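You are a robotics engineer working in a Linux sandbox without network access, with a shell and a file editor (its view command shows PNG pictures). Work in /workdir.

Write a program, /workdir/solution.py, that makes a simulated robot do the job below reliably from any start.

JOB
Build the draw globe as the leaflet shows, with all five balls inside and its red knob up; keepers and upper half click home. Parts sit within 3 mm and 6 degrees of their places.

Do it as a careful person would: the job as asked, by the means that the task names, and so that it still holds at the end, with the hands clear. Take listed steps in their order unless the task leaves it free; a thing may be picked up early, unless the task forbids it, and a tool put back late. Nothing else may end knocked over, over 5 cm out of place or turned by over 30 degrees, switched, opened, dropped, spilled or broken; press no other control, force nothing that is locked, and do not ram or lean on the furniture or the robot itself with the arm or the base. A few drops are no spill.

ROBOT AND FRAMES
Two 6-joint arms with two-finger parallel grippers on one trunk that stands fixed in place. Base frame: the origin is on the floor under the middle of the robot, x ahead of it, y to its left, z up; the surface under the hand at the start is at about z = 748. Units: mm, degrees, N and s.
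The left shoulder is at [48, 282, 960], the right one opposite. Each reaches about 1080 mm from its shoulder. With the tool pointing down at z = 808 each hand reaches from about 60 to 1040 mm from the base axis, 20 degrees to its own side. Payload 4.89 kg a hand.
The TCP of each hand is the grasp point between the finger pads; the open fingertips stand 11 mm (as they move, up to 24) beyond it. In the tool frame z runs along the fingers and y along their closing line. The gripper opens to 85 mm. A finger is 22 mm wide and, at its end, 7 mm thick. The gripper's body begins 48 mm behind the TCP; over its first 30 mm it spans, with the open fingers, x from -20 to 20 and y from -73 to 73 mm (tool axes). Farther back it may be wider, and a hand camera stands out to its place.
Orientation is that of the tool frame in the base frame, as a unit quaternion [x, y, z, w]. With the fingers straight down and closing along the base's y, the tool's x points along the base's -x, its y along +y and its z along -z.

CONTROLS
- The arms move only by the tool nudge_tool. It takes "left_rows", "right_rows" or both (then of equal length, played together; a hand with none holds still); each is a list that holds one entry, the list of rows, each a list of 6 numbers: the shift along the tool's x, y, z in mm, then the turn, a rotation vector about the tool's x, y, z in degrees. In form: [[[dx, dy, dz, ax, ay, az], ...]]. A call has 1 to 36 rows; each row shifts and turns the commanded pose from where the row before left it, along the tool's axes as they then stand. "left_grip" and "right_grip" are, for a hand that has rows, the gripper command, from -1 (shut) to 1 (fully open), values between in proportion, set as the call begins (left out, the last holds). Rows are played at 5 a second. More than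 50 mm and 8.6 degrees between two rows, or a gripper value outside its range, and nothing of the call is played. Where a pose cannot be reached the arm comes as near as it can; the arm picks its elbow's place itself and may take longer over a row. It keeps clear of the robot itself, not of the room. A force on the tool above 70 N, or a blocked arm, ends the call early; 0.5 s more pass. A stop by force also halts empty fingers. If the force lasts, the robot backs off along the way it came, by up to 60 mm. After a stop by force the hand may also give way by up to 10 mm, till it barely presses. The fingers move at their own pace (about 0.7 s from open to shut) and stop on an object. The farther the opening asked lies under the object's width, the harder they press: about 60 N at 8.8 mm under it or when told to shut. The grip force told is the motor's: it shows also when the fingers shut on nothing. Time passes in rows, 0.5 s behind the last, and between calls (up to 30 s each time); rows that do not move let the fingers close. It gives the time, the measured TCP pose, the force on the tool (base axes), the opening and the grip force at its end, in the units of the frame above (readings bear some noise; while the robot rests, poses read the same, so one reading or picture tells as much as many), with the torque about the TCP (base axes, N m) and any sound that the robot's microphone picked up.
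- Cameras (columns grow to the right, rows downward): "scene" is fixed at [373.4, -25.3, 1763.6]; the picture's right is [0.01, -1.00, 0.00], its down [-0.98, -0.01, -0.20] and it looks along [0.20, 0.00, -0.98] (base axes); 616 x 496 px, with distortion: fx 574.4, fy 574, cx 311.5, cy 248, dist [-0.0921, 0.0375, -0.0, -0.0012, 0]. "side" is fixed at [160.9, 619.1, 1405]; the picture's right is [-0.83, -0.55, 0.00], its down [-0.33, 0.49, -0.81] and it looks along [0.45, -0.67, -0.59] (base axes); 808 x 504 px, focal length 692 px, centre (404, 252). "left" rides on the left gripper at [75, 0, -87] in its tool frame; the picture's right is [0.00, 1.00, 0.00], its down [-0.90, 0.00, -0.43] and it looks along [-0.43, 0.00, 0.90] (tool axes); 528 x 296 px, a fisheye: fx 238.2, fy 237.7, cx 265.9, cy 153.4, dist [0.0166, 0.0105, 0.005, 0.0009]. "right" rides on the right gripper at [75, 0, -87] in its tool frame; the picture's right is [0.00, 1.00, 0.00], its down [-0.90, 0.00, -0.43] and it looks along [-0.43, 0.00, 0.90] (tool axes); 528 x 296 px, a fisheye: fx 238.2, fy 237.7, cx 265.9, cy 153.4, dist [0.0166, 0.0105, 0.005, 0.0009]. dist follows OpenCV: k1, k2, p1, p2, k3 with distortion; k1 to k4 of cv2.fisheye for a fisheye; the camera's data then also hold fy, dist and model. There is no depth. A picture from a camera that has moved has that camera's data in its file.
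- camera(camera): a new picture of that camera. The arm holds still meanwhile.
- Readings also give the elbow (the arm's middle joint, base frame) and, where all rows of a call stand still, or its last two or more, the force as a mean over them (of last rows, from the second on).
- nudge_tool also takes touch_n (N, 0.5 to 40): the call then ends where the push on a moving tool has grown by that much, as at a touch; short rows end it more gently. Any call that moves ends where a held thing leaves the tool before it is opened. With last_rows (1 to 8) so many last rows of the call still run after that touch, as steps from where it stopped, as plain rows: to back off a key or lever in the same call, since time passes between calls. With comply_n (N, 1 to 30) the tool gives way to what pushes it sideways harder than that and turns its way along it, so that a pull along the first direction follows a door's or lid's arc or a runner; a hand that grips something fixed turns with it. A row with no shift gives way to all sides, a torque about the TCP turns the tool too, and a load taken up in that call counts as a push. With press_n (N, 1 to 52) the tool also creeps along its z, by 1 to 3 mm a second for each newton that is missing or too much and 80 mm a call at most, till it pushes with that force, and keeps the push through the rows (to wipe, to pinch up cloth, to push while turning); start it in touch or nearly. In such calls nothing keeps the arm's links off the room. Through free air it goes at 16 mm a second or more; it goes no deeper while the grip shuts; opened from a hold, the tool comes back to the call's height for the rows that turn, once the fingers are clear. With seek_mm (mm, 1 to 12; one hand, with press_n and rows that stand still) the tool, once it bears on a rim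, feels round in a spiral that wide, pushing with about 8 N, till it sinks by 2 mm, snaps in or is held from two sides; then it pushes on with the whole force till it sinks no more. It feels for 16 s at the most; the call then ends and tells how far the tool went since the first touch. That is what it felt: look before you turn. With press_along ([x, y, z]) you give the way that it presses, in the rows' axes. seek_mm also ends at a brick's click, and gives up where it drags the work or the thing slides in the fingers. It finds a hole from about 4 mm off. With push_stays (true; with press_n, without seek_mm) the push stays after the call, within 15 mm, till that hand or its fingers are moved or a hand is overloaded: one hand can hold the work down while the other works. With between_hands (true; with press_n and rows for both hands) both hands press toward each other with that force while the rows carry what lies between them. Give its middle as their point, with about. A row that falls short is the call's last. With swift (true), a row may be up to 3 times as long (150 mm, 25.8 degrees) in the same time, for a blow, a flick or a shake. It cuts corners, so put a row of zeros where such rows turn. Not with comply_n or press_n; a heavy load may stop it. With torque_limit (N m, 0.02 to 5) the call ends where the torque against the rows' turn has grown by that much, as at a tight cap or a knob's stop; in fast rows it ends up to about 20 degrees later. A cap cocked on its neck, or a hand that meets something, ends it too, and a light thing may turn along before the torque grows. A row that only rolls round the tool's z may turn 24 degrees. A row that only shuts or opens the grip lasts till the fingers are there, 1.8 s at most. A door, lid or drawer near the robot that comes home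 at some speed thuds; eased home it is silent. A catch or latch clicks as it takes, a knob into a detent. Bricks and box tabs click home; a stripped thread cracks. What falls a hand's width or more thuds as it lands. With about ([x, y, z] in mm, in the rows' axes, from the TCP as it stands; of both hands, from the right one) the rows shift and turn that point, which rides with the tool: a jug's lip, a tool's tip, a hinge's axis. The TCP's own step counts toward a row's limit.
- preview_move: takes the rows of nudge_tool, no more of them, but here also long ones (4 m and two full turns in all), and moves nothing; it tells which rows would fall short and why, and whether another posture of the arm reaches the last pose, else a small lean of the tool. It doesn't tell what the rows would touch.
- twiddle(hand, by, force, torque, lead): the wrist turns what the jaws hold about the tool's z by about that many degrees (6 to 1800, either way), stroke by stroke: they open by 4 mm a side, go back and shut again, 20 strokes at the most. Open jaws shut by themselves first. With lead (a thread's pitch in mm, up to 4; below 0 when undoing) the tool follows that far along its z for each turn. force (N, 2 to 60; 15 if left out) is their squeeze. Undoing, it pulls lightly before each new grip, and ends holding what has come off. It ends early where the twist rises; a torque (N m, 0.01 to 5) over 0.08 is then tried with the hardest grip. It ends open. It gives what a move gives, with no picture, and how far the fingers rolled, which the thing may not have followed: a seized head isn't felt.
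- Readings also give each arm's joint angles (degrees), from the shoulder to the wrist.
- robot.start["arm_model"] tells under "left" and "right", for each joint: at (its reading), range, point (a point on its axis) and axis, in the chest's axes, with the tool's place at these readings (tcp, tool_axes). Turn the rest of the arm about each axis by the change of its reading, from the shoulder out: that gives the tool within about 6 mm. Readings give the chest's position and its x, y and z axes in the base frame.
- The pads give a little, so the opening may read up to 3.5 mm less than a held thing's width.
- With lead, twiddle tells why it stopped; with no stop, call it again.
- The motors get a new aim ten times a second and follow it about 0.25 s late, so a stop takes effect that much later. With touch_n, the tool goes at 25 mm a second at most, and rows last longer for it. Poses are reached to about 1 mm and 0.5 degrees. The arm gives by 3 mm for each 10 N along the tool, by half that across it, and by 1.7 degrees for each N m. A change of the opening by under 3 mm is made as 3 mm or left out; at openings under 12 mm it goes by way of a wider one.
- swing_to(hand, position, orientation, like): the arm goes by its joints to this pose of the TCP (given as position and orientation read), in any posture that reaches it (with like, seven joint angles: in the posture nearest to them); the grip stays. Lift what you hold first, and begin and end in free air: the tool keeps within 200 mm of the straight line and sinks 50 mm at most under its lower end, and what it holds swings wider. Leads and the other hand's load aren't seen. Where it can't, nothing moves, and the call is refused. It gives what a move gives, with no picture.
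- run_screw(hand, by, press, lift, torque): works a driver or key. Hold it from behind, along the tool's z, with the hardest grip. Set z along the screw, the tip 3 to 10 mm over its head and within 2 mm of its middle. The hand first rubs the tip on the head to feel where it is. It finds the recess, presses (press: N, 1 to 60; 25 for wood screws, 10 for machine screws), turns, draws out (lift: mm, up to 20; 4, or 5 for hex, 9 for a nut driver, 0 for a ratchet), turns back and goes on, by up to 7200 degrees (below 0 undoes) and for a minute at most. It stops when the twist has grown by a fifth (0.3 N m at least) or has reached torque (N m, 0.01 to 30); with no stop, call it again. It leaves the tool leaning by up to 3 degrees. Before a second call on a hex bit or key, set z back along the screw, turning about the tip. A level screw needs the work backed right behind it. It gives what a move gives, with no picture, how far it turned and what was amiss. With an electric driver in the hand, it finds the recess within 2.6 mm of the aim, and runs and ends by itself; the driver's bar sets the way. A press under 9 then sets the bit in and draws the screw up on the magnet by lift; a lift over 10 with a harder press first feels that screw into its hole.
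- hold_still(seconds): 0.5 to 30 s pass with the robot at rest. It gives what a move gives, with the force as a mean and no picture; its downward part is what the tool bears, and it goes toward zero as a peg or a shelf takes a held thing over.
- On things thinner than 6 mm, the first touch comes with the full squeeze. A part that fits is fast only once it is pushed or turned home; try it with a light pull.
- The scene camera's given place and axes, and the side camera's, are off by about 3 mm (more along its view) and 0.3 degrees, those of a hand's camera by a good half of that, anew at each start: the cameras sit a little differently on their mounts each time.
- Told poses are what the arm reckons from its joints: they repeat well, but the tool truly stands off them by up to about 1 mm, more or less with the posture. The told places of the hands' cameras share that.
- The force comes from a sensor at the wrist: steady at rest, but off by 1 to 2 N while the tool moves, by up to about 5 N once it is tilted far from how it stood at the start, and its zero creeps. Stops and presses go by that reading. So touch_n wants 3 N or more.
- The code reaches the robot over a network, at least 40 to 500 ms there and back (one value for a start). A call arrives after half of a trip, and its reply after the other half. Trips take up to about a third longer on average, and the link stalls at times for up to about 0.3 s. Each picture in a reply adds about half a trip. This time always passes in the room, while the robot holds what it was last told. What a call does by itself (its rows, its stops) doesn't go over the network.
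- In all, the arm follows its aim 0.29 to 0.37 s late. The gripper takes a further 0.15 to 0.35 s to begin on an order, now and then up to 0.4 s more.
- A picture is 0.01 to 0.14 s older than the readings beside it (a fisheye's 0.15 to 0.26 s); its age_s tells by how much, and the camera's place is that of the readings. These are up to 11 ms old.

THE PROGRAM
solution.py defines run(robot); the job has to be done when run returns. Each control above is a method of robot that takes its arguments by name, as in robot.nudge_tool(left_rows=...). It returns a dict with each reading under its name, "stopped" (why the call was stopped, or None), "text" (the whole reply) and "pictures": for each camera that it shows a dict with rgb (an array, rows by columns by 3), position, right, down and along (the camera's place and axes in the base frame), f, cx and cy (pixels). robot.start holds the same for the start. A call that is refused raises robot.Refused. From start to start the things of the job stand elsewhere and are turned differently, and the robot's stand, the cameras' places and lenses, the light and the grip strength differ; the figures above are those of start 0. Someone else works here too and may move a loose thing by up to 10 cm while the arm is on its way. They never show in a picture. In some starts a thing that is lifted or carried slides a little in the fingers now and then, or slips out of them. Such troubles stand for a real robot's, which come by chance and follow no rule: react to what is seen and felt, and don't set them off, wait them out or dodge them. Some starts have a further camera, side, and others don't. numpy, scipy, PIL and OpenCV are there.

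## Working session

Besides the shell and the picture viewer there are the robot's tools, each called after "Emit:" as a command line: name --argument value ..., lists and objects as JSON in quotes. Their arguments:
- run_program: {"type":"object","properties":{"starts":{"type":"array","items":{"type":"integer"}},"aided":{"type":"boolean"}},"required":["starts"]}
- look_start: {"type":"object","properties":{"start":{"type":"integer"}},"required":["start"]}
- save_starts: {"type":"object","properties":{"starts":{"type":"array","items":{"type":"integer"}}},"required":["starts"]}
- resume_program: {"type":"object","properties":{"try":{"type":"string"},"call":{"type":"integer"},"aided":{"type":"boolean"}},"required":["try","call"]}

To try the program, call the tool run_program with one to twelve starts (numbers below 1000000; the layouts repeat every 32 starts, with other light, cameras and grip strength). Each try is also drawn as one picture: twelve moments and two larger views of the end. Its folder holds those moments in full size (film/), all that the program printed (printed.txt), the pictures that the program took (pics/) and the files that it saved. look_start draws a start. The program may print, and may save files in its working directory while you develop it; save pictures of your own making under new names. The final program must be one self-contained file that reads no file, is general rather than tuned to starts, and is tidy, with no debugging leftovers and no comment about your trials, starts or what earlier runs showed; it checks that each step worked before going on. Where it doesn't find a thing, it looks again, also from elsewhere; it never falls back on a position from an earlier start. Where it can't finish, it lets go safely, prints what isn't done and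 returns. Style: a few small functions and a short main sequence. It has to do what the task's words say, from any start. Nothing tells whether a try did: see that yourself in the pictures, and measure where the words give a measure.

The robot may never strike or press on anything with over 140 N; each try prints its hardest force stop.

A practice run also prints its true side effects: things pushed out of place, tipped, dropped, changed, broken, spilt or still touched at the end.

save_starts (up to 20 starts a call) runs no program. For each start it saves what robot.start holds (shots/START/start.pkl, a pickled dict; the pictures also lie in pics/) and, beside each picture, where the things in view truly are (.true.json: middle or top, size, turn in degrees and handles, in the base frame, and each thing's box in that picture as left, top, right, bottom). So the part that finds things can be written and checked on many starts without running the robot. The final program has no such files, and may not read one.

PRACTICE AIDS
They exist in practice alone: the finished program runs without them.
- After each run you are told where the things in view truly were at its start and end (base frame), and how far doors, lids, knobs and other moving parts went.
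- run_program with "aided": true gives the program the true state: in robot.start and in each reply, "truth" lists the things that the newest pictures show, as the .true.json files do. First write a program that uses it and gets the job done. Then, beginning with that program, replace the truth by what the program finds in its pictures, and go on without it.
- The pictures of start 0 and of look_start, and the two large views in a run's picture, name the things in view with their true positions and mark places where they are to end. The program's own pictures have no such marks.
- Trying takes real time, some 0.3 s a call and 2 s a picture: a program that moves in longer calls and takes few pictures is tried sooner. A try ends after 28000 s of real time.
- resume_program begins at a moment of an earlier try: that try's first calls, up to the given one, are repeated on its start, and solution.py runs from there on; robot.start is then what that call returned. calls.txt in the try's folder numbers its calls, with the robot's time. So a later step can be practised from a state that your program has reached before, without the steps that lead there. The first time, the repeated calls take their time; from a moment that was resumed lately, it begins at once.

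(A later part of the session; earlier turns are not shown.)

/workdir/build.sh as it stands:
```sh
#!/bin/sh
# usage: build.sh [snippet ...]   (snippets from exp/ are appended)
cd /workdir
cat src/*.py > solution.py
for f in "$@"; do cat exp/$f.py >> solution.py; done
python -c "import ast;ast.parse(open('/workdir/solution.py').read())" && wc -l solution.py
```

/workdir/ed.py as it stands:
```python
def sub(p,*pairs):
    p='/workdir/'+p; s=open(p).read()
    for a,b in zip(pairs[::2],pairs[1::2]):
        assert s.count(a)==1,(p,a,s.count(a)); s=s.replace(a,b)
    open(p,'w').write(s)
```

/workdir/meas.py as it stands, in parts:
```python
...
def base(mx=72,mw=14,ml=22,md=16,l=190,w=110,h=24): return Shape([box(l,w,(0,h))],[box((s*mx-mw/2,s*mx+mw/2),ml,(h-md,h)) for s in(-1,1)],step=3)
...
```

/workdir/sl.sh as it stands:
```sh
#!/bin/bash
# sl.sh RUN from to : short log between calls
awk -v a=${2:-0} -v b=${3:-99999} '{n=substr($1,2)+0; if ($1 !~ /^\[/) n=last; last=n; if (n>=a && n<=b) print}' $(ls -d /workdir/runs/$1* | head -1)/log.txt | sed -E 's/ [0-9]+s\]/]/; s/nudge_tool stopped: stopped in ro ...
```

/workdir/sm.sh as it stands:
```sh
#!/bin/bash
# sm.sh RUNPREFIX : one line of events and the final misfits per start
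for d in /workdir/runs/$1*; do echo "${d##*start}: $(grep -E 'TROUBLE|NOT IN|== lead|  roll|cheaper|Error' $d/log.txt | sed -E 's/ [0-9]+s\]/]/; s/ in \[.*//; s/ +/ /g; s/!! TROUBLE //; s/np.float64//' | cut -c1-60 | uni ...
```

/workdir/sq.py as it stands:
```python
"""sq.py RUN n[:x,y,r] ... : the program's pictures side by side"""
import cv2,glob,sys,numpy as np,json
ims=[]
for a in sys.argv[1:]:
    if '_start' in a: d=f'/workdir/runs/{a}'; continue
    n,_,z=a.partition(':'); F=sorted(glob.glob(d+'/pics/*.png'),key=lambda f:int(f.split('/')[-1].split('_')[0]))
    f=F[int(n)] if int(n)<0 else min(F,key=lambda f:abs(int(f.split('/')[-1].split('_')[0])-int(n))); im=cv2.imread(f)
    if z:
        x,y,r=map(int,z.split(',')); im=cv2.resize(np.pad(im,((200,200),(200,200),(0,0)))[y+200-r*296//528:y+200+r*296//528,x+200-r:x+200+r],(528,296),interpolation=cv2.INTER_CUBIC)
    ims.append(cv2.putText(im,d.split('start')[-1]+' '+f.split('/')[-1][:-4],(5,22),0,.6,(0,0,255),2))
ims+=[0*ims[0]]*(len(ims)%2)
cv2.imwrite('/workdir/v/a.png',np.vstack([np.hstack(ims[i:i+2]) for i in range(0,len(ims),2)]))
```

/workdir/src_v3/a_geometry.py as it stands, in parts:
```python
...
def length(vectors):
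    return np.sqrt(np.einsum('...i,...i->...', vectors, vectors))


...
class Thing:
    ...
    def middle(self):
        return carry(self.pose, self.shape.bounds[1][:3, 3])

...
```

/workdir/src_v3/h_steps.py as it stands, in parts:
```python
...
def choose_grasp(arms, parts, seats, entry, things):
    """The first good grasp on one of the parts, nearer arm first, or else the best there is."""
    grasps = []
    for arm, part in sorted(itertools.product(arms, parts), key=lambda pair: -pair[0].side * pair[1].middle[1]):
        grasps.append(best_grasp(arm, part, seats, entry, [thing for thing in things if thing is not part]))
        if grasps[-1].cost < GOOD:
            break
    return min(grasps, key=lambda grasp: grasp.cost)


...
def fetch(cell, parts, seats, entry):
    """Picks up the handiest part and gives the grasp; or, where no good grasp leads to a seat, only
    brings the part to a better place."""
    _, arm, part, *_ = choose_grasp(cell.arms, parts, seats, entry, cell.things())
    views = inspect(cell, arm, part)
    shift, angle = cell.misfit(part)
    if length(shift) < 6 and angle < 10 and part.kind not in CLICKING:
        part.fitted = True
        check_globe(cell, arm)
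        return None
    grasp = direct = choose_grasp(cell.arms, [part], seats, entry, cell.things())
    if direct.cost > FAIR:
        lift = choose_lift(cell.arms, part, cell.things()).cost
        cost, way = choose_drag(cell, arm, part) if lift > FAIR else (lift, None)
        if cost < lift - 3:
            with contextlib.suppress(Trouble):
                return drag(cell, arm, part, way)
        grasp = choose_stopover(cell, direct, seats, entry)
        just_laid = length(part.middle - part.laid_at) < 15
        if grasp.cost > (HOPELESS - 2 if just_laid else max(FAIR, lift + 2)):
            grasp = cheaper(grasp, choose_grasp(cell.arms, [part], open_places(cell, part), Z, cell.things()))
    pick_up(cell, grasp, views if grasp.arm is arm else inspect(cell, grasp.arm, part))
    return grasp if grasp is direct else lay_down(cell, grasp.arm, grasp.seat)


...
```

View /workdir/v/a.png

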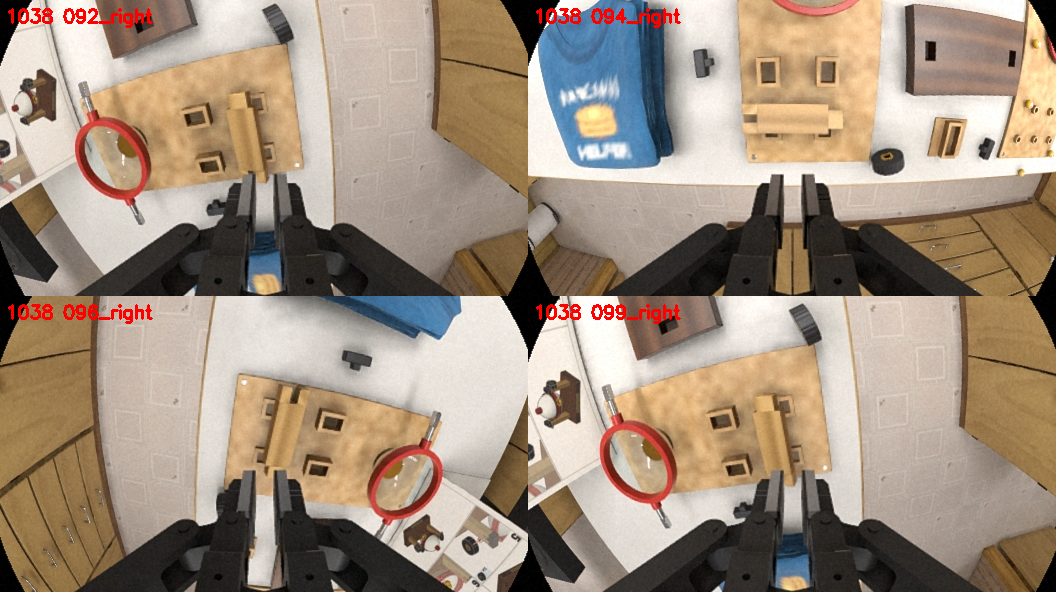

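```bash
cd /workdir; python - <<'E'
from ed import sub
sub('src/h_steps.py','''    """The first good grasp on one of the parts, nearer arm first, or else the best there is."""
    grasps = []
    for arm, part in sorted(itertools.product(arms, parts), key=lambda pair: -pair[0].side * pair[1].middle[1]):
''','''    """The first good grasp on one of the parts, or else the best there is. Each arm's own side comes
    first, and there the part with the shortest way, so that none is carried over another."""
    grasps, parts = [], sorted(parts, key=lambda part: length(part.middle - seats[0][:3, 3]) if len(seats) else 0)
    for arm, part in sorted(itertools.product(arms, parts), key=lambda pair: pair[0].side * pair[1].middle[1] < 0):
''')
E
grep -n "choose_grasp(" src/*.py | cut -c1-150; python sq.py 041_start1043 $(ls runs/041_start1043/pics | grep png | sed 's/_.*//' | awk '$1>255 && $1<330' | sed -n '1~4p' | head -6 | sed 's/^0*//'); grep -c . runs/041_start1043/calls.txt
```

```text
src/h_steps.py:26:def choose_grasp(arms, parts, seats, entry, things):
src/h_steps.py:39:    return choose_grasp(arms, [part], [pose(160 * Z) @ part.pose], Z, things)
src/h_steps.py:52:        least = choose_grasp(cell.arms, [part], pose(part.middle + 200 * Z) @ spins(Z, 45) @ rest, Z, things).cost
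src/h_steps.py:56:            second = choose_grasp(cell.arms, [Part(part.kind, place)], seats, entry, things)
src/h_steps.py:58:                first = choose_grasp(cell.arms, [part], [pose(DROP * Z) @ place], Z, things)
src/h_steps.py:199:    _, arm, part, *_ = choose_grasp(cell.arms, parts, seats, entry, cell.things())
src/h_steps.py:206:    grasp = direct = choose_grasp(cell.arms, [part], seats, entry, cell.things())
src/h_steps.py:216:            grasp = cheaper(grasp, choose_grasp(cell.arms, [part], open_places(cell, part), Z, cell.things()))
562
```

```bash
cd /workdir; python - <<'E'
from ed import sub
sub('src/h_steps.py','''    """The first good grasp on one of the parts, or else the best there is. Each arm's own side comes
    first, and there the part with the shortest way, so that none is carried over another."""
    grasps, parts = [], sorted(parts, key=lambda part: length(part.middle - seats[0][:3, 3]) if len(seats) else 0)
''','''    """The first good grasp on one of the parts, nearer arm first, or else the best there is."""
    grasps = []
''',
'''    """Picks up the handiest part and gives the grasp; or, where no good grasp leads to a seat, only
    brings the part to a better place."""
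''','''    """Picks up the nearest handy part, so that it is not carried over the others, and gives the grasp;
    or, where no good grasp leads to a seat, only brings the part to a better place."""
    parts = sorted(parts, key=lambda part: length(part.middle - cell.base.middle))
''')
E
./build.sh log
```

```text
1909 solution.py
```

Emit:
run_program --starts '[1043,1038,1037,1040]' --aided true

```text
start 1043: the program ran to its end; ended at 1234 s after 532 calls; force stops 0; side effects: none; picture: runs/042_start1043/film.png
truly, at the start (base frame, mm): draw globe base middle [697.0, 27.0, 752.0], turned -92.0 degrees; forked upright middle [593.0, 349.0, 799.0], turned -95.0 degrees; forked upright middle [507.0, 182.0, 799.0], turned -179.0 degrees; lower globe half middle [755.0, 238.0, 779.0], turned -90.0 degrees; number ball middle [671.0, 147.0, 747.0], turned -23.0 degrees; number ball middle [806.0, -238.0, 755.0], turned 175.0 degrees; number ball middle [567.0, 3.0, 751.0], turned -89.0 degrees; number ball middle [787.0, 93.0, 747.0], turned 174.0 degrees; number ball middle [493.0, -153.0, 747.0], turned -123.0 degrees; hand wheel middle [543.0, 124.0, 761.0], turned 111.0 degrees; axle keeper middle [604.0, 158.0, 756.0], turned -79.0 degrees; axle keeper middle [603.0, 117.0, 748.0], turned 60.0 degrees; upper globe half middle [704.0, -179.0, 785.0], turned -90.0 degrees; folded blue t-shirt middle [656.0, 508.0, 791.0], turned -90.0 degrees; folded blue t-shirt middle [658.0, 515.0, 771.0], turned -89.0 degrees; folded blue t-shirt middle [646.0, 509.0, 750.0], turned -91.0 degrees
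truly, at the end (base frame, mm): draw globe base middle [697.0, 27.0, 752.0], turned -93.0 degrees; forked upright middle [694.0, -46.0, 805.0], turned -92.0 degrees; forked upright middle [700.0, 100.0, 805.0], turned -92.0 degrees; lower globe half middle [697.0, 27.0, 825.0], turned -92.0 degrees; number ball middle [703.0, 39.0, 813.0], turned -164.0 degrees; number ball middle [688.0, 35.0, 813.0], turned 84.0 degrees; number ball middle [701.0, 15.0, 813.0], turned 126.0 degrees; number ball middle [710.0, 26.0, 813.0], turned -141.0 degrees; number ball middle [686.0, 20.0, 813.0], turned 156.0 degrees; hand wheel middle [694.0, -67.0, 850.0], turned 88.0 degrees; axle keeper middle [700.0, 100.0, 867.0], turned 87.0 degrees; axle keeper middle [694.0, -46.0, 867.0], turned 87.0 degrees; upper globe half middle [699.0, 27.0, 888.0], turned -105.0 degrees; folded blue t-shirt middle [656.0, 508.0, 791.0], turned -90.0 degrees; bridge bar middle [560.0, -625.0, 754.0], turned -90.0 degrees; thumb nut middle [560.0, -455.0, 756.0], turned -90.0 degrees
upright: it slid in the fingers
Not done: hand wheel 3 mm and 0 degrees off its place

start 1038: the program ran to its end; ended at 1942 s after 816 calls; force stops 0; side effects: globe wheel on the floor; picture: runs/042_start1038/film.png
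truly, at the start (base frame, mm): draw globe base middle [715.0, -24.0, 752.0], turned 95.0 degrees; forked upright middle [781.0, -371.0, 778.0], turned -91.0 degrees; forked upright middle [832.0, -258.0, 807.0], turned 150.0 degrees; lower globe half middle [645.0, -238.0, 779.0], turned 90.0 degrees; number ball middle [558.0, 244.0, 747.0], turned -56.0 degrees; number ball middle [772.0, 125.0, 755.0], turned 77.0 degrees; number ball middle [674.0, 114.0, 755.0], turned 56.0 degrees; number ball middle [863.0, 257.0, 755.0], turned 172.0 degrees; number ball middle [907.0, 185.0, 747.0], turned -79.0 degrees; hand wheel middle [868.0, -134.0, 761.0], turned -162.0 degrees; axle keeper middle [741.0, -363.0, 748.0], turned 92.0 degrees; axle keeper middle [855.0, 52.0, 748.0], turned -96.0 degrees; upper globe half middle [640.0, 195.0, 785.0], turned 90.0 degrees; batter funnel middle [645.0, 415.0, 800.0], turned 90.0 degrees; draw globe leaflet middle [459.0, -30.0, 873.0], turned 90.0 degrees; drip catcher middle [770.0, 380.0, 761.0], turned 90.0 degrees
truly, at the end (base frame, mm): draw globe base middle [715.0, -24.0, 752.0], turned 95.0 degrees; forked upright middle [709.0, 49.0, 805.0], turned 95.0 degrees; forked upright middle [722.0, -96.0, 805.0], turned 95.0 degrees; lower globe half middle [716.0, -24.0, 825.0], turned 95.0 degrees; number ball middle [558.0, 244.0, 747.0], turned -56.0 degrees; number ball middle [772.0, 125.0, 755.0], turned 77.0 degrees; number ball middle [674.0, 114.0, 755.0], turned 56.0 degrees; number ball middle [863.0, 257.0, 755.0], turned 172.0 degrees; number ball middle [907.0, 185.0, 747.0], turned -79.0 degrees; hand wheel middle [1647.0, 1587.0, 22.0], turned 14.0 degrees; axle keeper middle [722.0, -96.0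, 867.0], turned -84.0 degrees; axle keeper middle [709.0, 49.0, 867.0], turned 95.0 degrees; upper globe half middle [640.0, 195.0, 785.0], turned 90.0 degrees; batter dispenser leaflet middle [459.0, 625.0, 873.0], turned 90.0 degrees; batter funnel middle [645.0, 415.0, 800.0], turned 90.0 degrees; folded blue t-shirt middle [744.0, -508.0, 791.0], turned 90.0 degrees
upright: it slid in the fingers
upright: it slid in the fingers
upright: it slid in the fingers
upright: it is not seen in its place
keeper: it was moved
hand wheel: it slipped out of the fingers
hand wheel: it is not where it was
Not done: hand wheel not fitted (1); ball not fitted (5); upper half not fitted (1)

start 1037: the program ran to its end; ended at 1775 s after 620 calls; force stops 0; side effects: none; picture: runs/042_start1037/film.png
truly, at the start (base frame, mm): draw globe base middle [690.0, 130.0, 752.0], turned -90.0 degrees; forked upright middle [579.0, 412.0, 807.0], turned -40.0 degrees; forked upright middle [542.0, 301.0, 807.0], turned 163.0 degrees; lower globe half middle [755.0, 338.0, 779.0], turned -90.0 degrees; number ball middle [581.0, -82.0, 755.0], turned -114.0 degrees; number ball middle [608.0, 218.0, 747.0], turned -45.0 degrees; number ball middle [518.0, 75.0, 747.0], turned 177.0 degrees; number ball middle [600.0, -14.0, 755.0], turned 5.0 degrees; number ball middle [731.0, -163.0, 755.0], turned -30.0 degrees; hand wheel middle [568.0, 66.0, 761.0], turned 4.0 degrees; axle keeper middle [659.0, 358.0, 756.0], turned 147.0 degrees; axle keeper middle [610.0, 106.0, 748.0], turned 172.0 degrees; upper globe half middle [715.0, -76.0, 785.0], turned -3.0 degrees; thumb nut middle [560.0, -280.0, 756.0], turned -90.0 degrees; drip catcher middle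 [630.0, -280.0, 761.0], turned -90.0 degrees; batter funnel middle [755.0, -315.0, 800.0], turned -90.0 degrees
truly, at the end (base frame, mm): draw globe base middle [690.0, 130.0, 752.0], turned -90.0 degrees; forked upright middle [690.0, 58.0, 805.0], turned -90.0 degrees; forked upright middle [690.0, 204.0, 805.0], turned 90.0 degrees; lower globe half middle [690.0, 129.0, 825.0], turned -90.0 degrees; number ball middle [581.0, -82.0, 755.0], turned -114.0 degrees; number ball middle [608.0, 218.0, 747.0], turned -45.0 degrees; number ball middle [518.0, 75.0, 747.0], turned 177.0 degrees; number ball middle [600.0, -14.0, 755.0], turned 5.0 degrees; number ball middle [731.0, -163.0, 755.0], turned -30.0 degrees; hand wheel middle [568.0, 66.0, 761.0], turned 4.0 degrees; axle keeper middle [196.0, -7.0, 56.0], turned 88.0 degrees; axle keeper middle [690.0, 58.0, 867.0], turned -90.0 degrees; upper globe half middle [715.0, -76.0, 785.0], turned -3.0 degrees; folded blue t-shirt middle [656.0, 608.0, 791.0], turned -90.0 degrees; bridge bar middle [560.0, -525.0, 754.0], turned -90.0 degrees; folded blue t-shirt middle [658.0, 615.0, 771.0], turned -89.0 degrees
upright: it slid in the fingers
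keeper: it slipped out of the fingers
keeper: it is not where it was
Not done: keeper not fitted (1); hand wheel not fitted (1); ball not fitted (5); upper half not fitted (1)

start 1040: the program ran to its end; ended at 1030 s after 437 calls; force stops 0; side effects: none; picture: runs/042_start1040/film.png
truly, at the start (base frame, mm): draw globe base middle [667.0, -26.0, 752.0], turned -90.0 degrees; forked upright middle [839.0, -108.0, 799.0], turned -167.0 degrees; forked upright middle [871.0, 52.0, 799.0], turned 92.0 degrees; lower globe half middle [645.0, -238.0, 779.0], turned 90.0 degrees; number ball middle [814.0, 288.0, 747.0], turned -82.0 degrees; number ball middle [758.0, 45.0, 747.0], turned 71.0 degrees; number ball middle [826.0, 32.0, 747.0], turned 51.0 degrees; number ball middle [912.0, -75.0, 747.0], turned -165.0 degrees; number ball middle [590.0, 275.0, 747.0], turned -38.0 degrees; hand wheel middle [898.0, 2.0, 761.0], turned -145.0 degrees; axle keeper middle [782.0, 1.0, 748.0], turned -45.0 degrees; axle keeper middle [784.0, -60.0, 748.0], turned 22.0 degrees; upper globe half middle [685.0, 202.0, 785.0], turned 1.0 degrees; draw globe leaflet middle [461.0, 6.0, 873.0], turned 90.0 degrees; batter funnel middle [645.0, 415.0, 800.0], turned 90.0 degrees; folded blue t-shirt middle [744.0, -508.0, 791.0], turned 90.0 degrees
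truly, at the end (base frame, mm): draw globe base middle [666.0, -28.0, 752.0], turned -91.0 degrees; forked upright middle [667.0, 45.0, 805.0], turned 90.0 degrees; forked upright middle [666.0, -101.0, 805.0], turned 89.0 degrees; lower globe half middle [667.0, -29.0, 825.0], turned 90.0 degrees; number ball middle [814.0, 288.0, 747.0], turned -82.0 degrees; number ball middle [758.0, 45.0, 747.0], turned 71.0 degrees; number ball middle [826.0, 32.0, 747.0], turned 51.0 degrees; number ball middle [912.0, -75.0, 747.0], turned -165.0 degrees; number ball middle [590.0, 275.0, 747.0], turned -38.0 degrees; hand wheel middle [898.0, 2.0, 761.0], turned -145.0 degrees; axle keeper middle [666.0, -101.0, 867.0], turned -90.0 degrees; axle keeper middle [839.0, -183.0, 756.0], turned 90.0 degrees; upper globe half middle [685.0, 202.0, 785.0], turned 1.0 degrees; batter dispenser leaflet middle [459.0, 625.0, 873.0], turned 90.0 degrees; batter funnel middle [645.0, 415.0, 800.0], turned 90.0 degrees; square post middle [620.0, 795.0, 829.0], turned 90.0 degrees
keeper: it slipped out of the fingers
keeper: the fingers met something
keeper: the fingers met something
keeper: the fingers met something
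Not done: keeper not fitted (1); hand wheel not fitted (1); ball not fitted (5); upper half not fitted (1)
```

```bash
cd /workdir; ./sm.sh 042; ./sl.sh 042_start1043 | grep -v "like \|there True" | sed -n '/== hand wheel/,/== ball/p;/== upper half/,$p' | cut -c1-175
```

```text
1037: [121] it slid in the fingers;[212] roll ((2.0564526588991554), array([ 8.3, -8.3, 0.0]));[227] cheaper 22.0 10.5;[257] it slipped out of the fingers;[265] it is not where it was;  real 1949s cpu 274s rss 449
1038: [70] it slid in the fingers;[174] it is not seen in its place;[246] cheaper 17.8 5.9;[249] it was moved;[263] cheaper 17.8 5.9;[326] it slipped out of the fingers;[346] it is not where it was;  real 2505s cpu 352s rss 450
1040: [142] cheaper 22.0 5.8;[197] cheaper 22.0 10.4;[206] it slipped out of the fingers;[220] cheaper 22.0 10.4;[243] cheaper 17.5 10.4;[274] cheaper 11.2 5.9;[312] the fingers met something;[320] cheaper 11.1 5.9;[358] the fingers met something;[366] cheaper 11.1 6.0;[404] the fingers met something;[412] cheaper 11.3 6.0;  real 1017s cpu 116s rss 383
1043: [72] it slid in the fingers;[202] cheaper 13.4 6.4;[303] == lead squeezed True;[483] == lead upper half [-0.4 0.9 0.1 2.4 -0.0 -0.0];[500] == lead upper half [ 0.4 -0.4 -0.0 0.1 -0.0 -0.0];[515] == lead upper half [ 0.0 0.9 0.0 1.5 0.0 -0.0];  real 1340s cpu 172s rss 430
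[258] == hand wheel (real 680s cpu 102s)
[264] pick left cost 0.3 tilt 1/0 w 43 at [-146.8 94.5 21.6] up [-0.0 1.0 0.0]
[272] held gap 42.3
[274] touch
[276] felt -0.58 err[-0.5 1.9 26.0] tilt 90/0 yaw 87/87.0
[278] sighted 0.54 [-0.0 0.1 0.0] err[-0.5 1.5 0.5] tilt 90/1 yaw 87/87.0
[280] short -0.0 F [1.1 0.3 -0.1]
[282] touch
[289] globe low[-0.2 0.3] upr[0.7 0.0] upr[1.4 0.6] han[0.5 -0.3] kee[0.7 0.6] kee[-0.1 1.0] base moved [-0.3 0.0 0.0]
[294] sighted 0.55 [0.2 -0.2 0.0] 
[297] press pinch gap 54.3 grip 26.9 [0.2 0.5 0.1]
[303] globe low[0.0 0.5] upr[0.1 0.4] upr[0.2 0.4] han[-0.0 0.0] kee[1.5 0.7] kee[-0.3 0.4] base moved [0.7 0.2 -0.1]
[303] == lead squeezed True
[303] == ball (real 818s cpu 117s)
[455] == upper half (real 1122s cpu 137s)
[463] pick right cost 0.8 tilt 0/0 w 24 at [13.9 -208.7 8.0] up [-0.0 -0.0 1.0]
[471] held gap 23.7
[473] sighted 0.44 [-0.5 -0.5 0.0] err[-0.6 1.5 0.5] tilt 0/1 yaw -63/-106.0
[475] touch
[475] short 2.6 F [0.0 0.0 0.6]
[476] press 25 moved [1.0 0.6 -0.6] clicked False
[477] | heard: snap
[477] press 40 moved [1.6 -0.3 -2.2] clicked True
[483] globe low[0.5 0.3] upr[0.5 0.4] upr[0.5 -0.1] han[3.6 1.2] kee[0.5 0.6] kee[-0.3 0.2] upp[0.4 1.0] base moved [0.1 -0.2 0.0]
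[483] == lead upper half [-0.4 0.9 0.1 2.4 -0.0 -0.0]
[488] sighted 0.52 [-0.2 0.6 0.0] 
[500] globe low[-0.5 0.8] upr[2.5 0.4] upr[-0.3 0.4] han[2.8 1.2] kee[1.0 0.2] kee[-0.2 0.7] upp[-0.4 0.4] base moved [-0.5 -0.1 0.2]
[500] == lead upper half [0.4 -0.4 -0.0 0.1 -0.0 -0.0]
[503] sighted 0.49 [0.3 0.2 0.0] 
[515] globe low[-0.1 -0.2] upr[0.7 0.1] upr[-0.6 0.1] han[3.1 0.5] kee[1.1 0.3] kee[-0.4 0.2] upp[-0.0 0.3] base moved [-0.0 0.2 -0.1]
[515] == lead upper half [0.0 0.9 0.0 1.5 0.0 -0.0]
[518] sighted 0.54 [0.1 -0.1 0.0] 
[530] globe low[-0.1 0.5] upr[0.3 0.0] upr[-0.2 0.0] han[3.0 0.8] kee[1.1 0.4] kee[-0.2 0.1] upp[-0.1 0.8] base moved [-0.1 -0.0 -0.0]
[532] END real 1340s cpu 172s rss 430
```

```bash
cd /workdir; for r in 1037 1040; do echo "--- $r"; ./sl.sh 042_start$r | grep -v "stock\|follow_base" | sed -n '/== keeper/,$p' | head -48 | cut -c1-150; done; echo "--- 1038"; ./sl.sh 042_start1038 | grep -v "stock\|follow_base" | sed -n '/== hand wheel/,$p' | head -12 | cut -c1-150
```

```text
--- 1037
[176] == keeper (real 495s cpu 77s)
[184] like relocate keeper 1.07 err[1.0 -1.3 0.3] tilt 93/90 yaw 171/171.0
[184] pick right cost 6.1 tilt 48/45 w 34.0 at [-150.1 -250.4 16.3] up [-1.0 0.0 -0.1]
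[187] there True keeper edge 0.63 err[1.0 -1.4 -0.0] tilt 90/90 yaw -34/171.0
[192] held gap 33.9
[194] sighted 0.60 [0.3 0.3 0.0] err[0.1 -0.5 -0.6] tilt 1/1 yaw 90/-90.0
[196] touch
[196] short 1.9 F [0.7 -0.5 2.4]
[197] press 15 moved [0.8 -0.5 -0.6] clicked False
[198] | heard: snap
[198] press 25 moved [-0.3 -0.3 -1.2] clicked True
[204] globe low[1.1 0.3] upr[0.1 0.0] upr[-0.2 0.1] kee[-0.4 0.5] base moved [-0.1 0.1 -0.1]
[204] == keeper (real 577s cpu 82s)
[212] like relocate keeper 0.81 err[4.2 -2.0 0.4] tilt 94/90 yaw 148/147.0
[212] roll (np.float64(2.0564526588991554), array([8.3, -8.3, 0.0]))
[215] touch
[216] press 5 moved [0.0 0.0 0.0] clicked False
[221] == keeper (real 624s cpu 87s)
[227] like relocate keeper 0.82 err[3.3 -3.0 0.0] tilt 90/90 yaw 59/147.0
[227] cheaper 22.0 10.5
[227] pick left cost 10.5 tilt 0/0 w 20.5 at [-18.8 218.2 16.0] up [-1.0 0.0 -0.0]
[230] there True keeper edge 0.59 err[3.5 -2.9 1.1] tilt 90/90 yaw -123/147.0
[235] held gap 20.7
[238] touch
[238] short -3.8 F [0.8 0.8 0.7]
[242] == keeper (real 675s cpu 91s)
[248] like relocate keeper 1.12 err[0.6 0.1 0.0] tilt 90/90 yaw 143/-180.0
[248] pick left cost 10.5 tilt 30/60 w 34.0 at [1.5 250.2 16.0] up [-1.0 0.0 -0.0]
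[251] there True keeper edge 0.51 err[0.5 0.1 0.0] tilt 90/90 yaw 171/-180.0
[256] held gap 33.9
[257] nudge_tool stopped: stopped in row 20 (left hand): the held thing left the tool | heard: thud, thud
[257] !! TROUBLE it slipped out of the fingers in ['fit_one', 'insert', 'go', 'play']
[259] == keeper (real 713s cpu 92s)
[265] like relocate keeper 0.00 err[-5.0 215.5 -123.9] tilt 11/0 yaw -1/-90.0
[265] !! TROUBLE it is not where it was in ['g', 'fit_one', 'fetch', 'inspect']
[265] == keeper (real 742s cpu 100s)
[312] like relocate keeper 0.00 err[1.9 215.5 -122.3] tilt 18/0 yaw -1/-90.0
[314] == keeper (real 930s cpu 129s)
[363] == keeper (real 1094s cpu 153s)
[412] == keeper (real 1253s cpu 175s)
[465] like relocate keeper nan err[-94.4 466.7 -113.6] tilt 125/0 yaw 65/-90.0
[471] like relocate keeper 0.02 err[-218.6 432.3 -114.0] tilt 68/0 yaw 47/-90.0
[471] !! TROUBLE it is not where it was in ['fit_one', 'search', 'weed_out', 'inspect']
[471] == keeper (real 1456s cpu 208s)
[520] == keeper (real 1623s cpu 231s)
[569] == keeper (real 1782s cpu 253s)
[620] END real 1949s cpu 274s rss 449
--- 1040
[134] == keeper (real 373s cpu 66s)
[142] like relocate keeper 0.89 err[-6.5 3.6 1.1] tilt 90/90 yaw 45/-45.0
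[142] cheaper 22.0 5.8
[150] like inspect keeper 0.76 err[-5.0 -1.0 0.0] tilt 90/90 yaw -38/22.0
[150] like relocate keeper 0.87 err[-5.4 3.2 1.0] tilt 90/90 yaw 45/-45.0
[150] pick right cost 5.8 tilt 15/15 w 34.0 at [-69.7 -33.5 9.0] up [-1.0 -0.1 -0.0]
[153] there True keeper edge 0.62 err[-5.2 3.3 0.0] tilt 90/90 yaw 19/-45.0
[158] held gap 34.0
[161] touch
[161] short -5.8 F [-0.6 0.3 1.6]
[165] == keeper (real 454s cpu 76s)
[171] like relocate keeper 1.15 err[-1.5 0.1 0.0] tilt 90/90 yaw -104/-90.0
[171] pick right cost 5.8 tilt 45/45 w 34.0 at [-79.4 160.4 16.0] up [-1.0 0.0 -0.0]
[174] there True keeper edge 0.57 err[-1.5 0.1 0.3] tilt 93/90 yaw -90/-90.0
[179] held gap 34.0
[181] sighted 0.51 [0.6 0.2 0.0] err[-1.2 -0.1 -0.6] tilt 1/4 yaw 90/-90.0
[183] touch
[183] short 1.6 F [-1.8 1.1 0.7]
[184] press 15 moved [0.1 -0.3 -0.8] clicked False
[185] | heard: snap
[185] press 25 moved [0.1 -0.9 -1.3] clicked True
[191] globe low[0.8 0.5] upr[0.0 0.4] upr[0.2 0.4] kee[-0.4 0.5] base moved [-0.1 0.1 0.0]
[191] == keeper (real 515s cpu 82s)
[197] like inspect ball 0.77 err[-2.8 0.7 0.5] tilt 0/0 yaw -180/71.0
[197] like relocate keeper 1.03 err[-4.6 -1.0 0.9] tilt 90/90 yaw -69/22.0
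[197] cheaper 22.0 10.4
[197] pick right cost 10.4 tilt 3/0 w 20.5 at [-70.3 31.7 8.9] up [-1.0 0.1 -0.0]
[200] there True keeper edge 0.53 err[-4.6 -0.9 1.0] tilt 90/90 yaw -69/22.0
[205] held gap 20.7
[206] nudge_tool stopped: stopped in row 25 (right hand): the held thing left the tool | heard: thud
[206] !! TROUBLE it slipped out of the fingers in ['fetch', 'lay_down', 'go', 'play']
[208] == keeper (real 553s cpu 85s)
[214] like relocate keeper 0.00 err[42.4 -53.5 -6.5] tilt 0/88 yaw -1/-90.0
[220] like relocate keeper 0.92 err[-1.4 -0.2 0.2] tilt 90/88 yaw -96/-90.0
[220] cheaper 22.0 10.4
[220] pick right cost 10.4 tilt 19/0 w 20.5 at [-41.3 112.7 13.2] up [-0.9 -0.3 0.0]
[223] there True keeper edge 0.56 err[-1.5 -0.3 -0.1] tilt 90/88 yaw -96/-90.0
[228] held gap 20.7
[231] touch
[231] short -5.6 F [-0.2 0.3 1.3]
[235] == keeper (real 618s cpu 91s)
[243] like relocate keeper 1.08 err[-3.1 1.0 0.5] tilt 95/90 yaw -90/90.0
[243] cheaper 17.5 10.4
[251] like relocate keeper 1.08 err[-2.0 0.5 0.0] tilt 90/90 yaw -100/90.0
[251] pick right cost 10.4 tilt 0/0 w 20.5 at [-90.0 140.1 16.0] up [-1.0 0.0 -0.0]
[254] there True keeper edge 0.53 err[-2.0 0.5 0.0] tilt 90/90 yaw -122/90.0
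[259] held gap 20.7
[262] touch
--- 1038
[311] == hand wheel (real 780s cpu 97s)
[317] like relocate hand wheel 1.26 err[-1.4 -1.9 0.6] tilt 90/0 yaw -162/-162.0
[317] pick right cost 0.4 tilt 3/0 w 43 at [-158.0 102.9 21.6] up [-0.0 1.0 -0.1]
[320] there True hand wheel edge 0.63 err[-1.4 -1.8 0.6] tilt 94/0 yaw -162/-162.0
[325] held gap 42.9
[326] nudge_tool stopped: stopped in row 17 (right hand): the held thing left the tool | heard: thud
[326] !! TROUBLE it slipped out of the fingers in ['g', 'feel_hold', 'go', 'play']
[327] | heard: thud, thud
[328] == hand wheel (real 820s cpu 99s)
[334] like relocate hand wheel nan err[-886.1 -1602.6 720.4] tilt 0/42 yaw 5/14.0
[340] like relocate hand wheel 0.13 err[-975.1 -1663.6 764.1] tilt 75/42 yaw -171/14.0
[346] like relocate hand wheel 0.19 err[-968.5 -1676.9 825.6] tilt 90/42 yaw -175/14.0
```

```bash
cd /workdir; ./sl.sh 042_start1040 262 440 | grep -v "stock\|follow_base\|there True\|touch$" | cut -c1-130 | head -60; echo; ./sl.sh 042_start1038 56 200 | grep -v "stock\|follow_base\|there True\|touch$" | cut -c1-140; grep -h "left the tool" runs/0*/log.txt | sed -E 's/.*row ([0-9]+).*heard: (.*)/\1/' | sort -n | tr '\n' ' '
```

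```text
[262] short -6.1 F [-0.1 0.0 1.1]
[266] == keeper (real 687s cpu 97s)
[274] like relocate keeper 1.00 err[-2.6 0.8 0.3] tilt 93/90 yaw -90/90.0
[274] cheaper 11.2 5.9
[282] like relocate keeper 1.11 err[-1.6 0.4 0.0] tilt 90/90 yaw -101/90.0
[282] pick right cost 5.9 tilt 0/0 w 20.5 at [-90.5 140.2 16.0] up [-1.0 0.0 -0.0]
[290] held gap 20.7
[293] short -6.0 F [0.0 0.8 1.4]
[297] == keeper (real 757s cpu 103s)
[305] like relocate keeper 1.02 err[-3.1 0.6 0.0] tilt 90/90 yaw -78/90.0
[305] pick left cost 5.9 tilt 45/45 w 34.0 at [-128.9 140.3 16.0] up [-1.0 -0.0 -0.0]
[312] !! TROUBLE the fingers met something in ['fetch', 'g', 'pick_up', 'close_on']
[314] == keeper (real 789s cpu 105s)
[320] like relocate keeper 1.08 err[-3.3 0.5 0.3] tilt 93/90 yaw -90/90.0
[320] cheaper 11.1 5.9
[328] like relocate keeper 1.09 err[-2.0 0.2 0.0] tilt 90/90 yaw -104/90.0
[328] pick right cost 5.9 tilt 0/0 w 20.5 at [-130.0 140.6 16.0] up [-1.0 0.0 -0.0]
[336] held gap 20.7
[339] short -6.0 F [0.7 0.2 1.3]
[343] == keeper (real 843s cpu 107s)
[351] like relocate keeper 1.00 err[-3.2 0.7 0.0] tilt 90/90 yaw -84/90.0
[351] pick left cost 5.9 tilt 45/45 w 34.0 at [-128.9 141.1 16.0] up [-1.0 -0.0 -0.0]
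[356] nudge_tool stopped: stopped in row 7 (left hand): the arm was blocked (upper arm on something outside)
[358] !! TROUBLE the fingers met something in ['fetch', 'g', 'pick_up', 'close_on']
[360] == keeper (real 874s cpu 109s)
[366] like relocate keeper 1.10 err[-3.2 0.7 0.3] tilt 93/90 yaw -90/90.0
[366] cheaper 11.1 6.0
[374] like relocate keeper 1.12 err[-1.6 0.4 0.0] tilt 90/90 yaw -93/90.0
[374] pick right cost 6.0 tilt 0/0 w 34.0 at [-130.4 141.4 16.0] up [-1.0 0.0 -0.0]
[382] held gap 34.0
[385] short -6.2 F [0.1 0.6 1.4]
[389] == keeper (real 928s cpu 112s)
[397] like relocate keeper 0.99 err[-2.7 -0.1 0.0] tilt 90/90 yaw -71/90.0
[397] pick left cost 6.0 tilt 45/45 w 34.0 at [-128.3 149.9 16.0] up [-1.0 -0.0 -0.0]
[402] nudge_tool stopped: stopped in row 5 (left hand): the arm was blocked (upper arm on something outside)
[404] !! TROUBLE the fingers met something in ['fetch', 'g', 'pick_up', 'close_on']
[406] == keeper (real 960s cpu 113s)
[412] like relocate keeper 1.01 err[-2.7 -0.1 0.3] tilt 93/90 yaw -90/90.0
[412] cheaper 11.3 6.0
[420] like inspect ball 0.80 err[-2.6 1.4 0.5] tilt 0/0 yaw -180/-165.0
[420] like relocate keeper 1.14 err[-1.5 0.0 0.3] tilt 93/90 yaw -90/90.0
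[420] pick right cost 6.0 tilt 3/0 w 34.0 at [-129.4 149.8 16.3] up [-1.0 0.0 -0.1]
[428] held gap 34.0
[431] short -6.0 F [0.1 0.8 1.0]
[437] END real 1017s cpu 116s rss 383

[60] like relocate upright 0.96 err[-1.0 -2.3 -0.1] tilt 0/0 yaw -30/150.0
[60] pick right cost 0.0 tilt 0/0 w 14 at [-122.4 227.3 8.0] up [0.0 -0.0 1.0]
[68] held gap 14.0
[70] !! TROUBLE it slid in the fingers in ['repeat', 'g', 'fit_one', 'insert']
[74] short 2.0 F [0.2 -0.2 0.6]
[76] == upright (real 214s cpu 48s)
[82] like relocate upright 1.05 err[-0.7 -2.8 -0.1] tilt 0/0 yaw -86/95.0
[82] pick right cost 0.0 tilt 0/0 w 14 at [-120.7 220.8 8.0] up [0.0 -0.0 1.0]
[90] held gap 14.0
[92] !! TROUBLE it slid in the fingers in ['repeat', 'g', 'fit_one', 'insert']
[96] short 23.4 F [-0.1 -0.1 1.0]
[98] == upright (real 255s cpu 49s)
[104] like relocate upright 0.60 err[0.2 -2.4 23.2] tilt 0/0 yaw -87/95.0
[104] pick right cost 0.0 tilt 0/0 w 14 at [-116.1 221.2 8.0] up [0.0 0.0 1.0]
[112] held gap 14.0
[114] sighted 0.68 [-0.2 -0.3 0.0] err[-0.6 -2.5 0.4] tilt 0/0 yaw -85/95.0
[116] short 0.3 F [-0.1 -0.3 1.2]
[117] press 10 moved [-0.2 0.3 0.0] clicked False
[123] globe upr[0.3 -0.4] base moved [0.0 0.5 -0.1]
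[123] like confirm upright 0.97 err[-0.6 -2.1 0.1] tilt 0/0 yaw 95/95.0
[123] == upright (real 310s cpu 55s)
[129] like relocate upright 1.06 err[-1.2 -1.7 0.1] tilt 57/57 yaw -91/-91.0
[129] pick right cost 2.0 tilt 27/30 w 34 at [-72.0 290.4 5.9] up [-0.8 -0.0 0.5]
[137] held gap 34.0
[140] !! TROUBLE it slid in the fingers in ['repeat', 'g', 'fit_one', 'insert']
[145] short 2.4 F [0.3 2.5 2.7]
[147] == upright (real 373s cpu 56s)
[155] like inspect ball 0.67 err[-0.0 -1.8 0.5] tilt 0/0 yaw 180/172.0
[155] like inspect ball 0.80 err[-1.3 -1.5 0.5] tilt 0/0 yaw 180/77.0
[155] like inspect ball 0.65 err[-0.1 -2.0 0.5] tilt 0/0 yaw 180/-79.0
[155] like inspect ball 0.76 err[0.2 -2.2 0.5] tilt 0/0 yaw 180/56.0
[155] like relocate upright 0.81 err[-1.0 -1.4 -0.1] tilt 0/0 yaw 5/5.0
[155] pick left cost 0.0 tilt 0/0 w 14 at [-112.2 -181.6 8.0] up [-0.0 0.0 1.0]
[163] held gap 14.0
[165] sighted 0.53 [0.2 0.3 0.0] err[-0.3 -1.5 0.2] tilt 0/0 yaw 95/95.0
[167] short 0.2 F [-0.8 0.3 1.0]
[168] press 10 moved [0.2 -0.1 0.0] clicked False
[174] globe upr[-0.7 -0.4] upr[0.2 -0.2] base moved [0.2 -0.4 0.1]
[174] like confirm upright 0.80 err[-0.8 -2.4 0.1] tilt 0/0 yaw 95/95.0
[174] !! TROUBLE it is not seen in its place in ['repeat', 'g', 'fit_one', 'confirm']
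[174] == upright (real 436s cpu 60s)
[180] like inspect ball 0.68 err[0.2 -2.2 0.5] tilt 0/0 yaw 180/56.0
[180] like relocate upright 0.91 err[-0.6 -2.3 0.4] tilt 0/0 yaw 93/95.0
[184] globe upr[-0.4 -0.6] upr[0.3 -0.3] base moved [-0.1 -0.0 -0.0]
[184] == lower half (real 462s cpu 63s)
[192] like relocate lower half 1.32 err[-0.9 -2.1 1.2] tilt 0/0 yaw -90/90.0
[192] pick right cost 0.0 tilt 0/0 w 8.0 at [64.5 207.2 64.8] up [0.0 -0.0 1.0]
[200] held gap 7.6
4 4 4 4 4 5 5 5 5 5 6 6 7 7 8 9 9 9 11 11 11 12 12 15 17 20 21 21 25 25 35 36 
```

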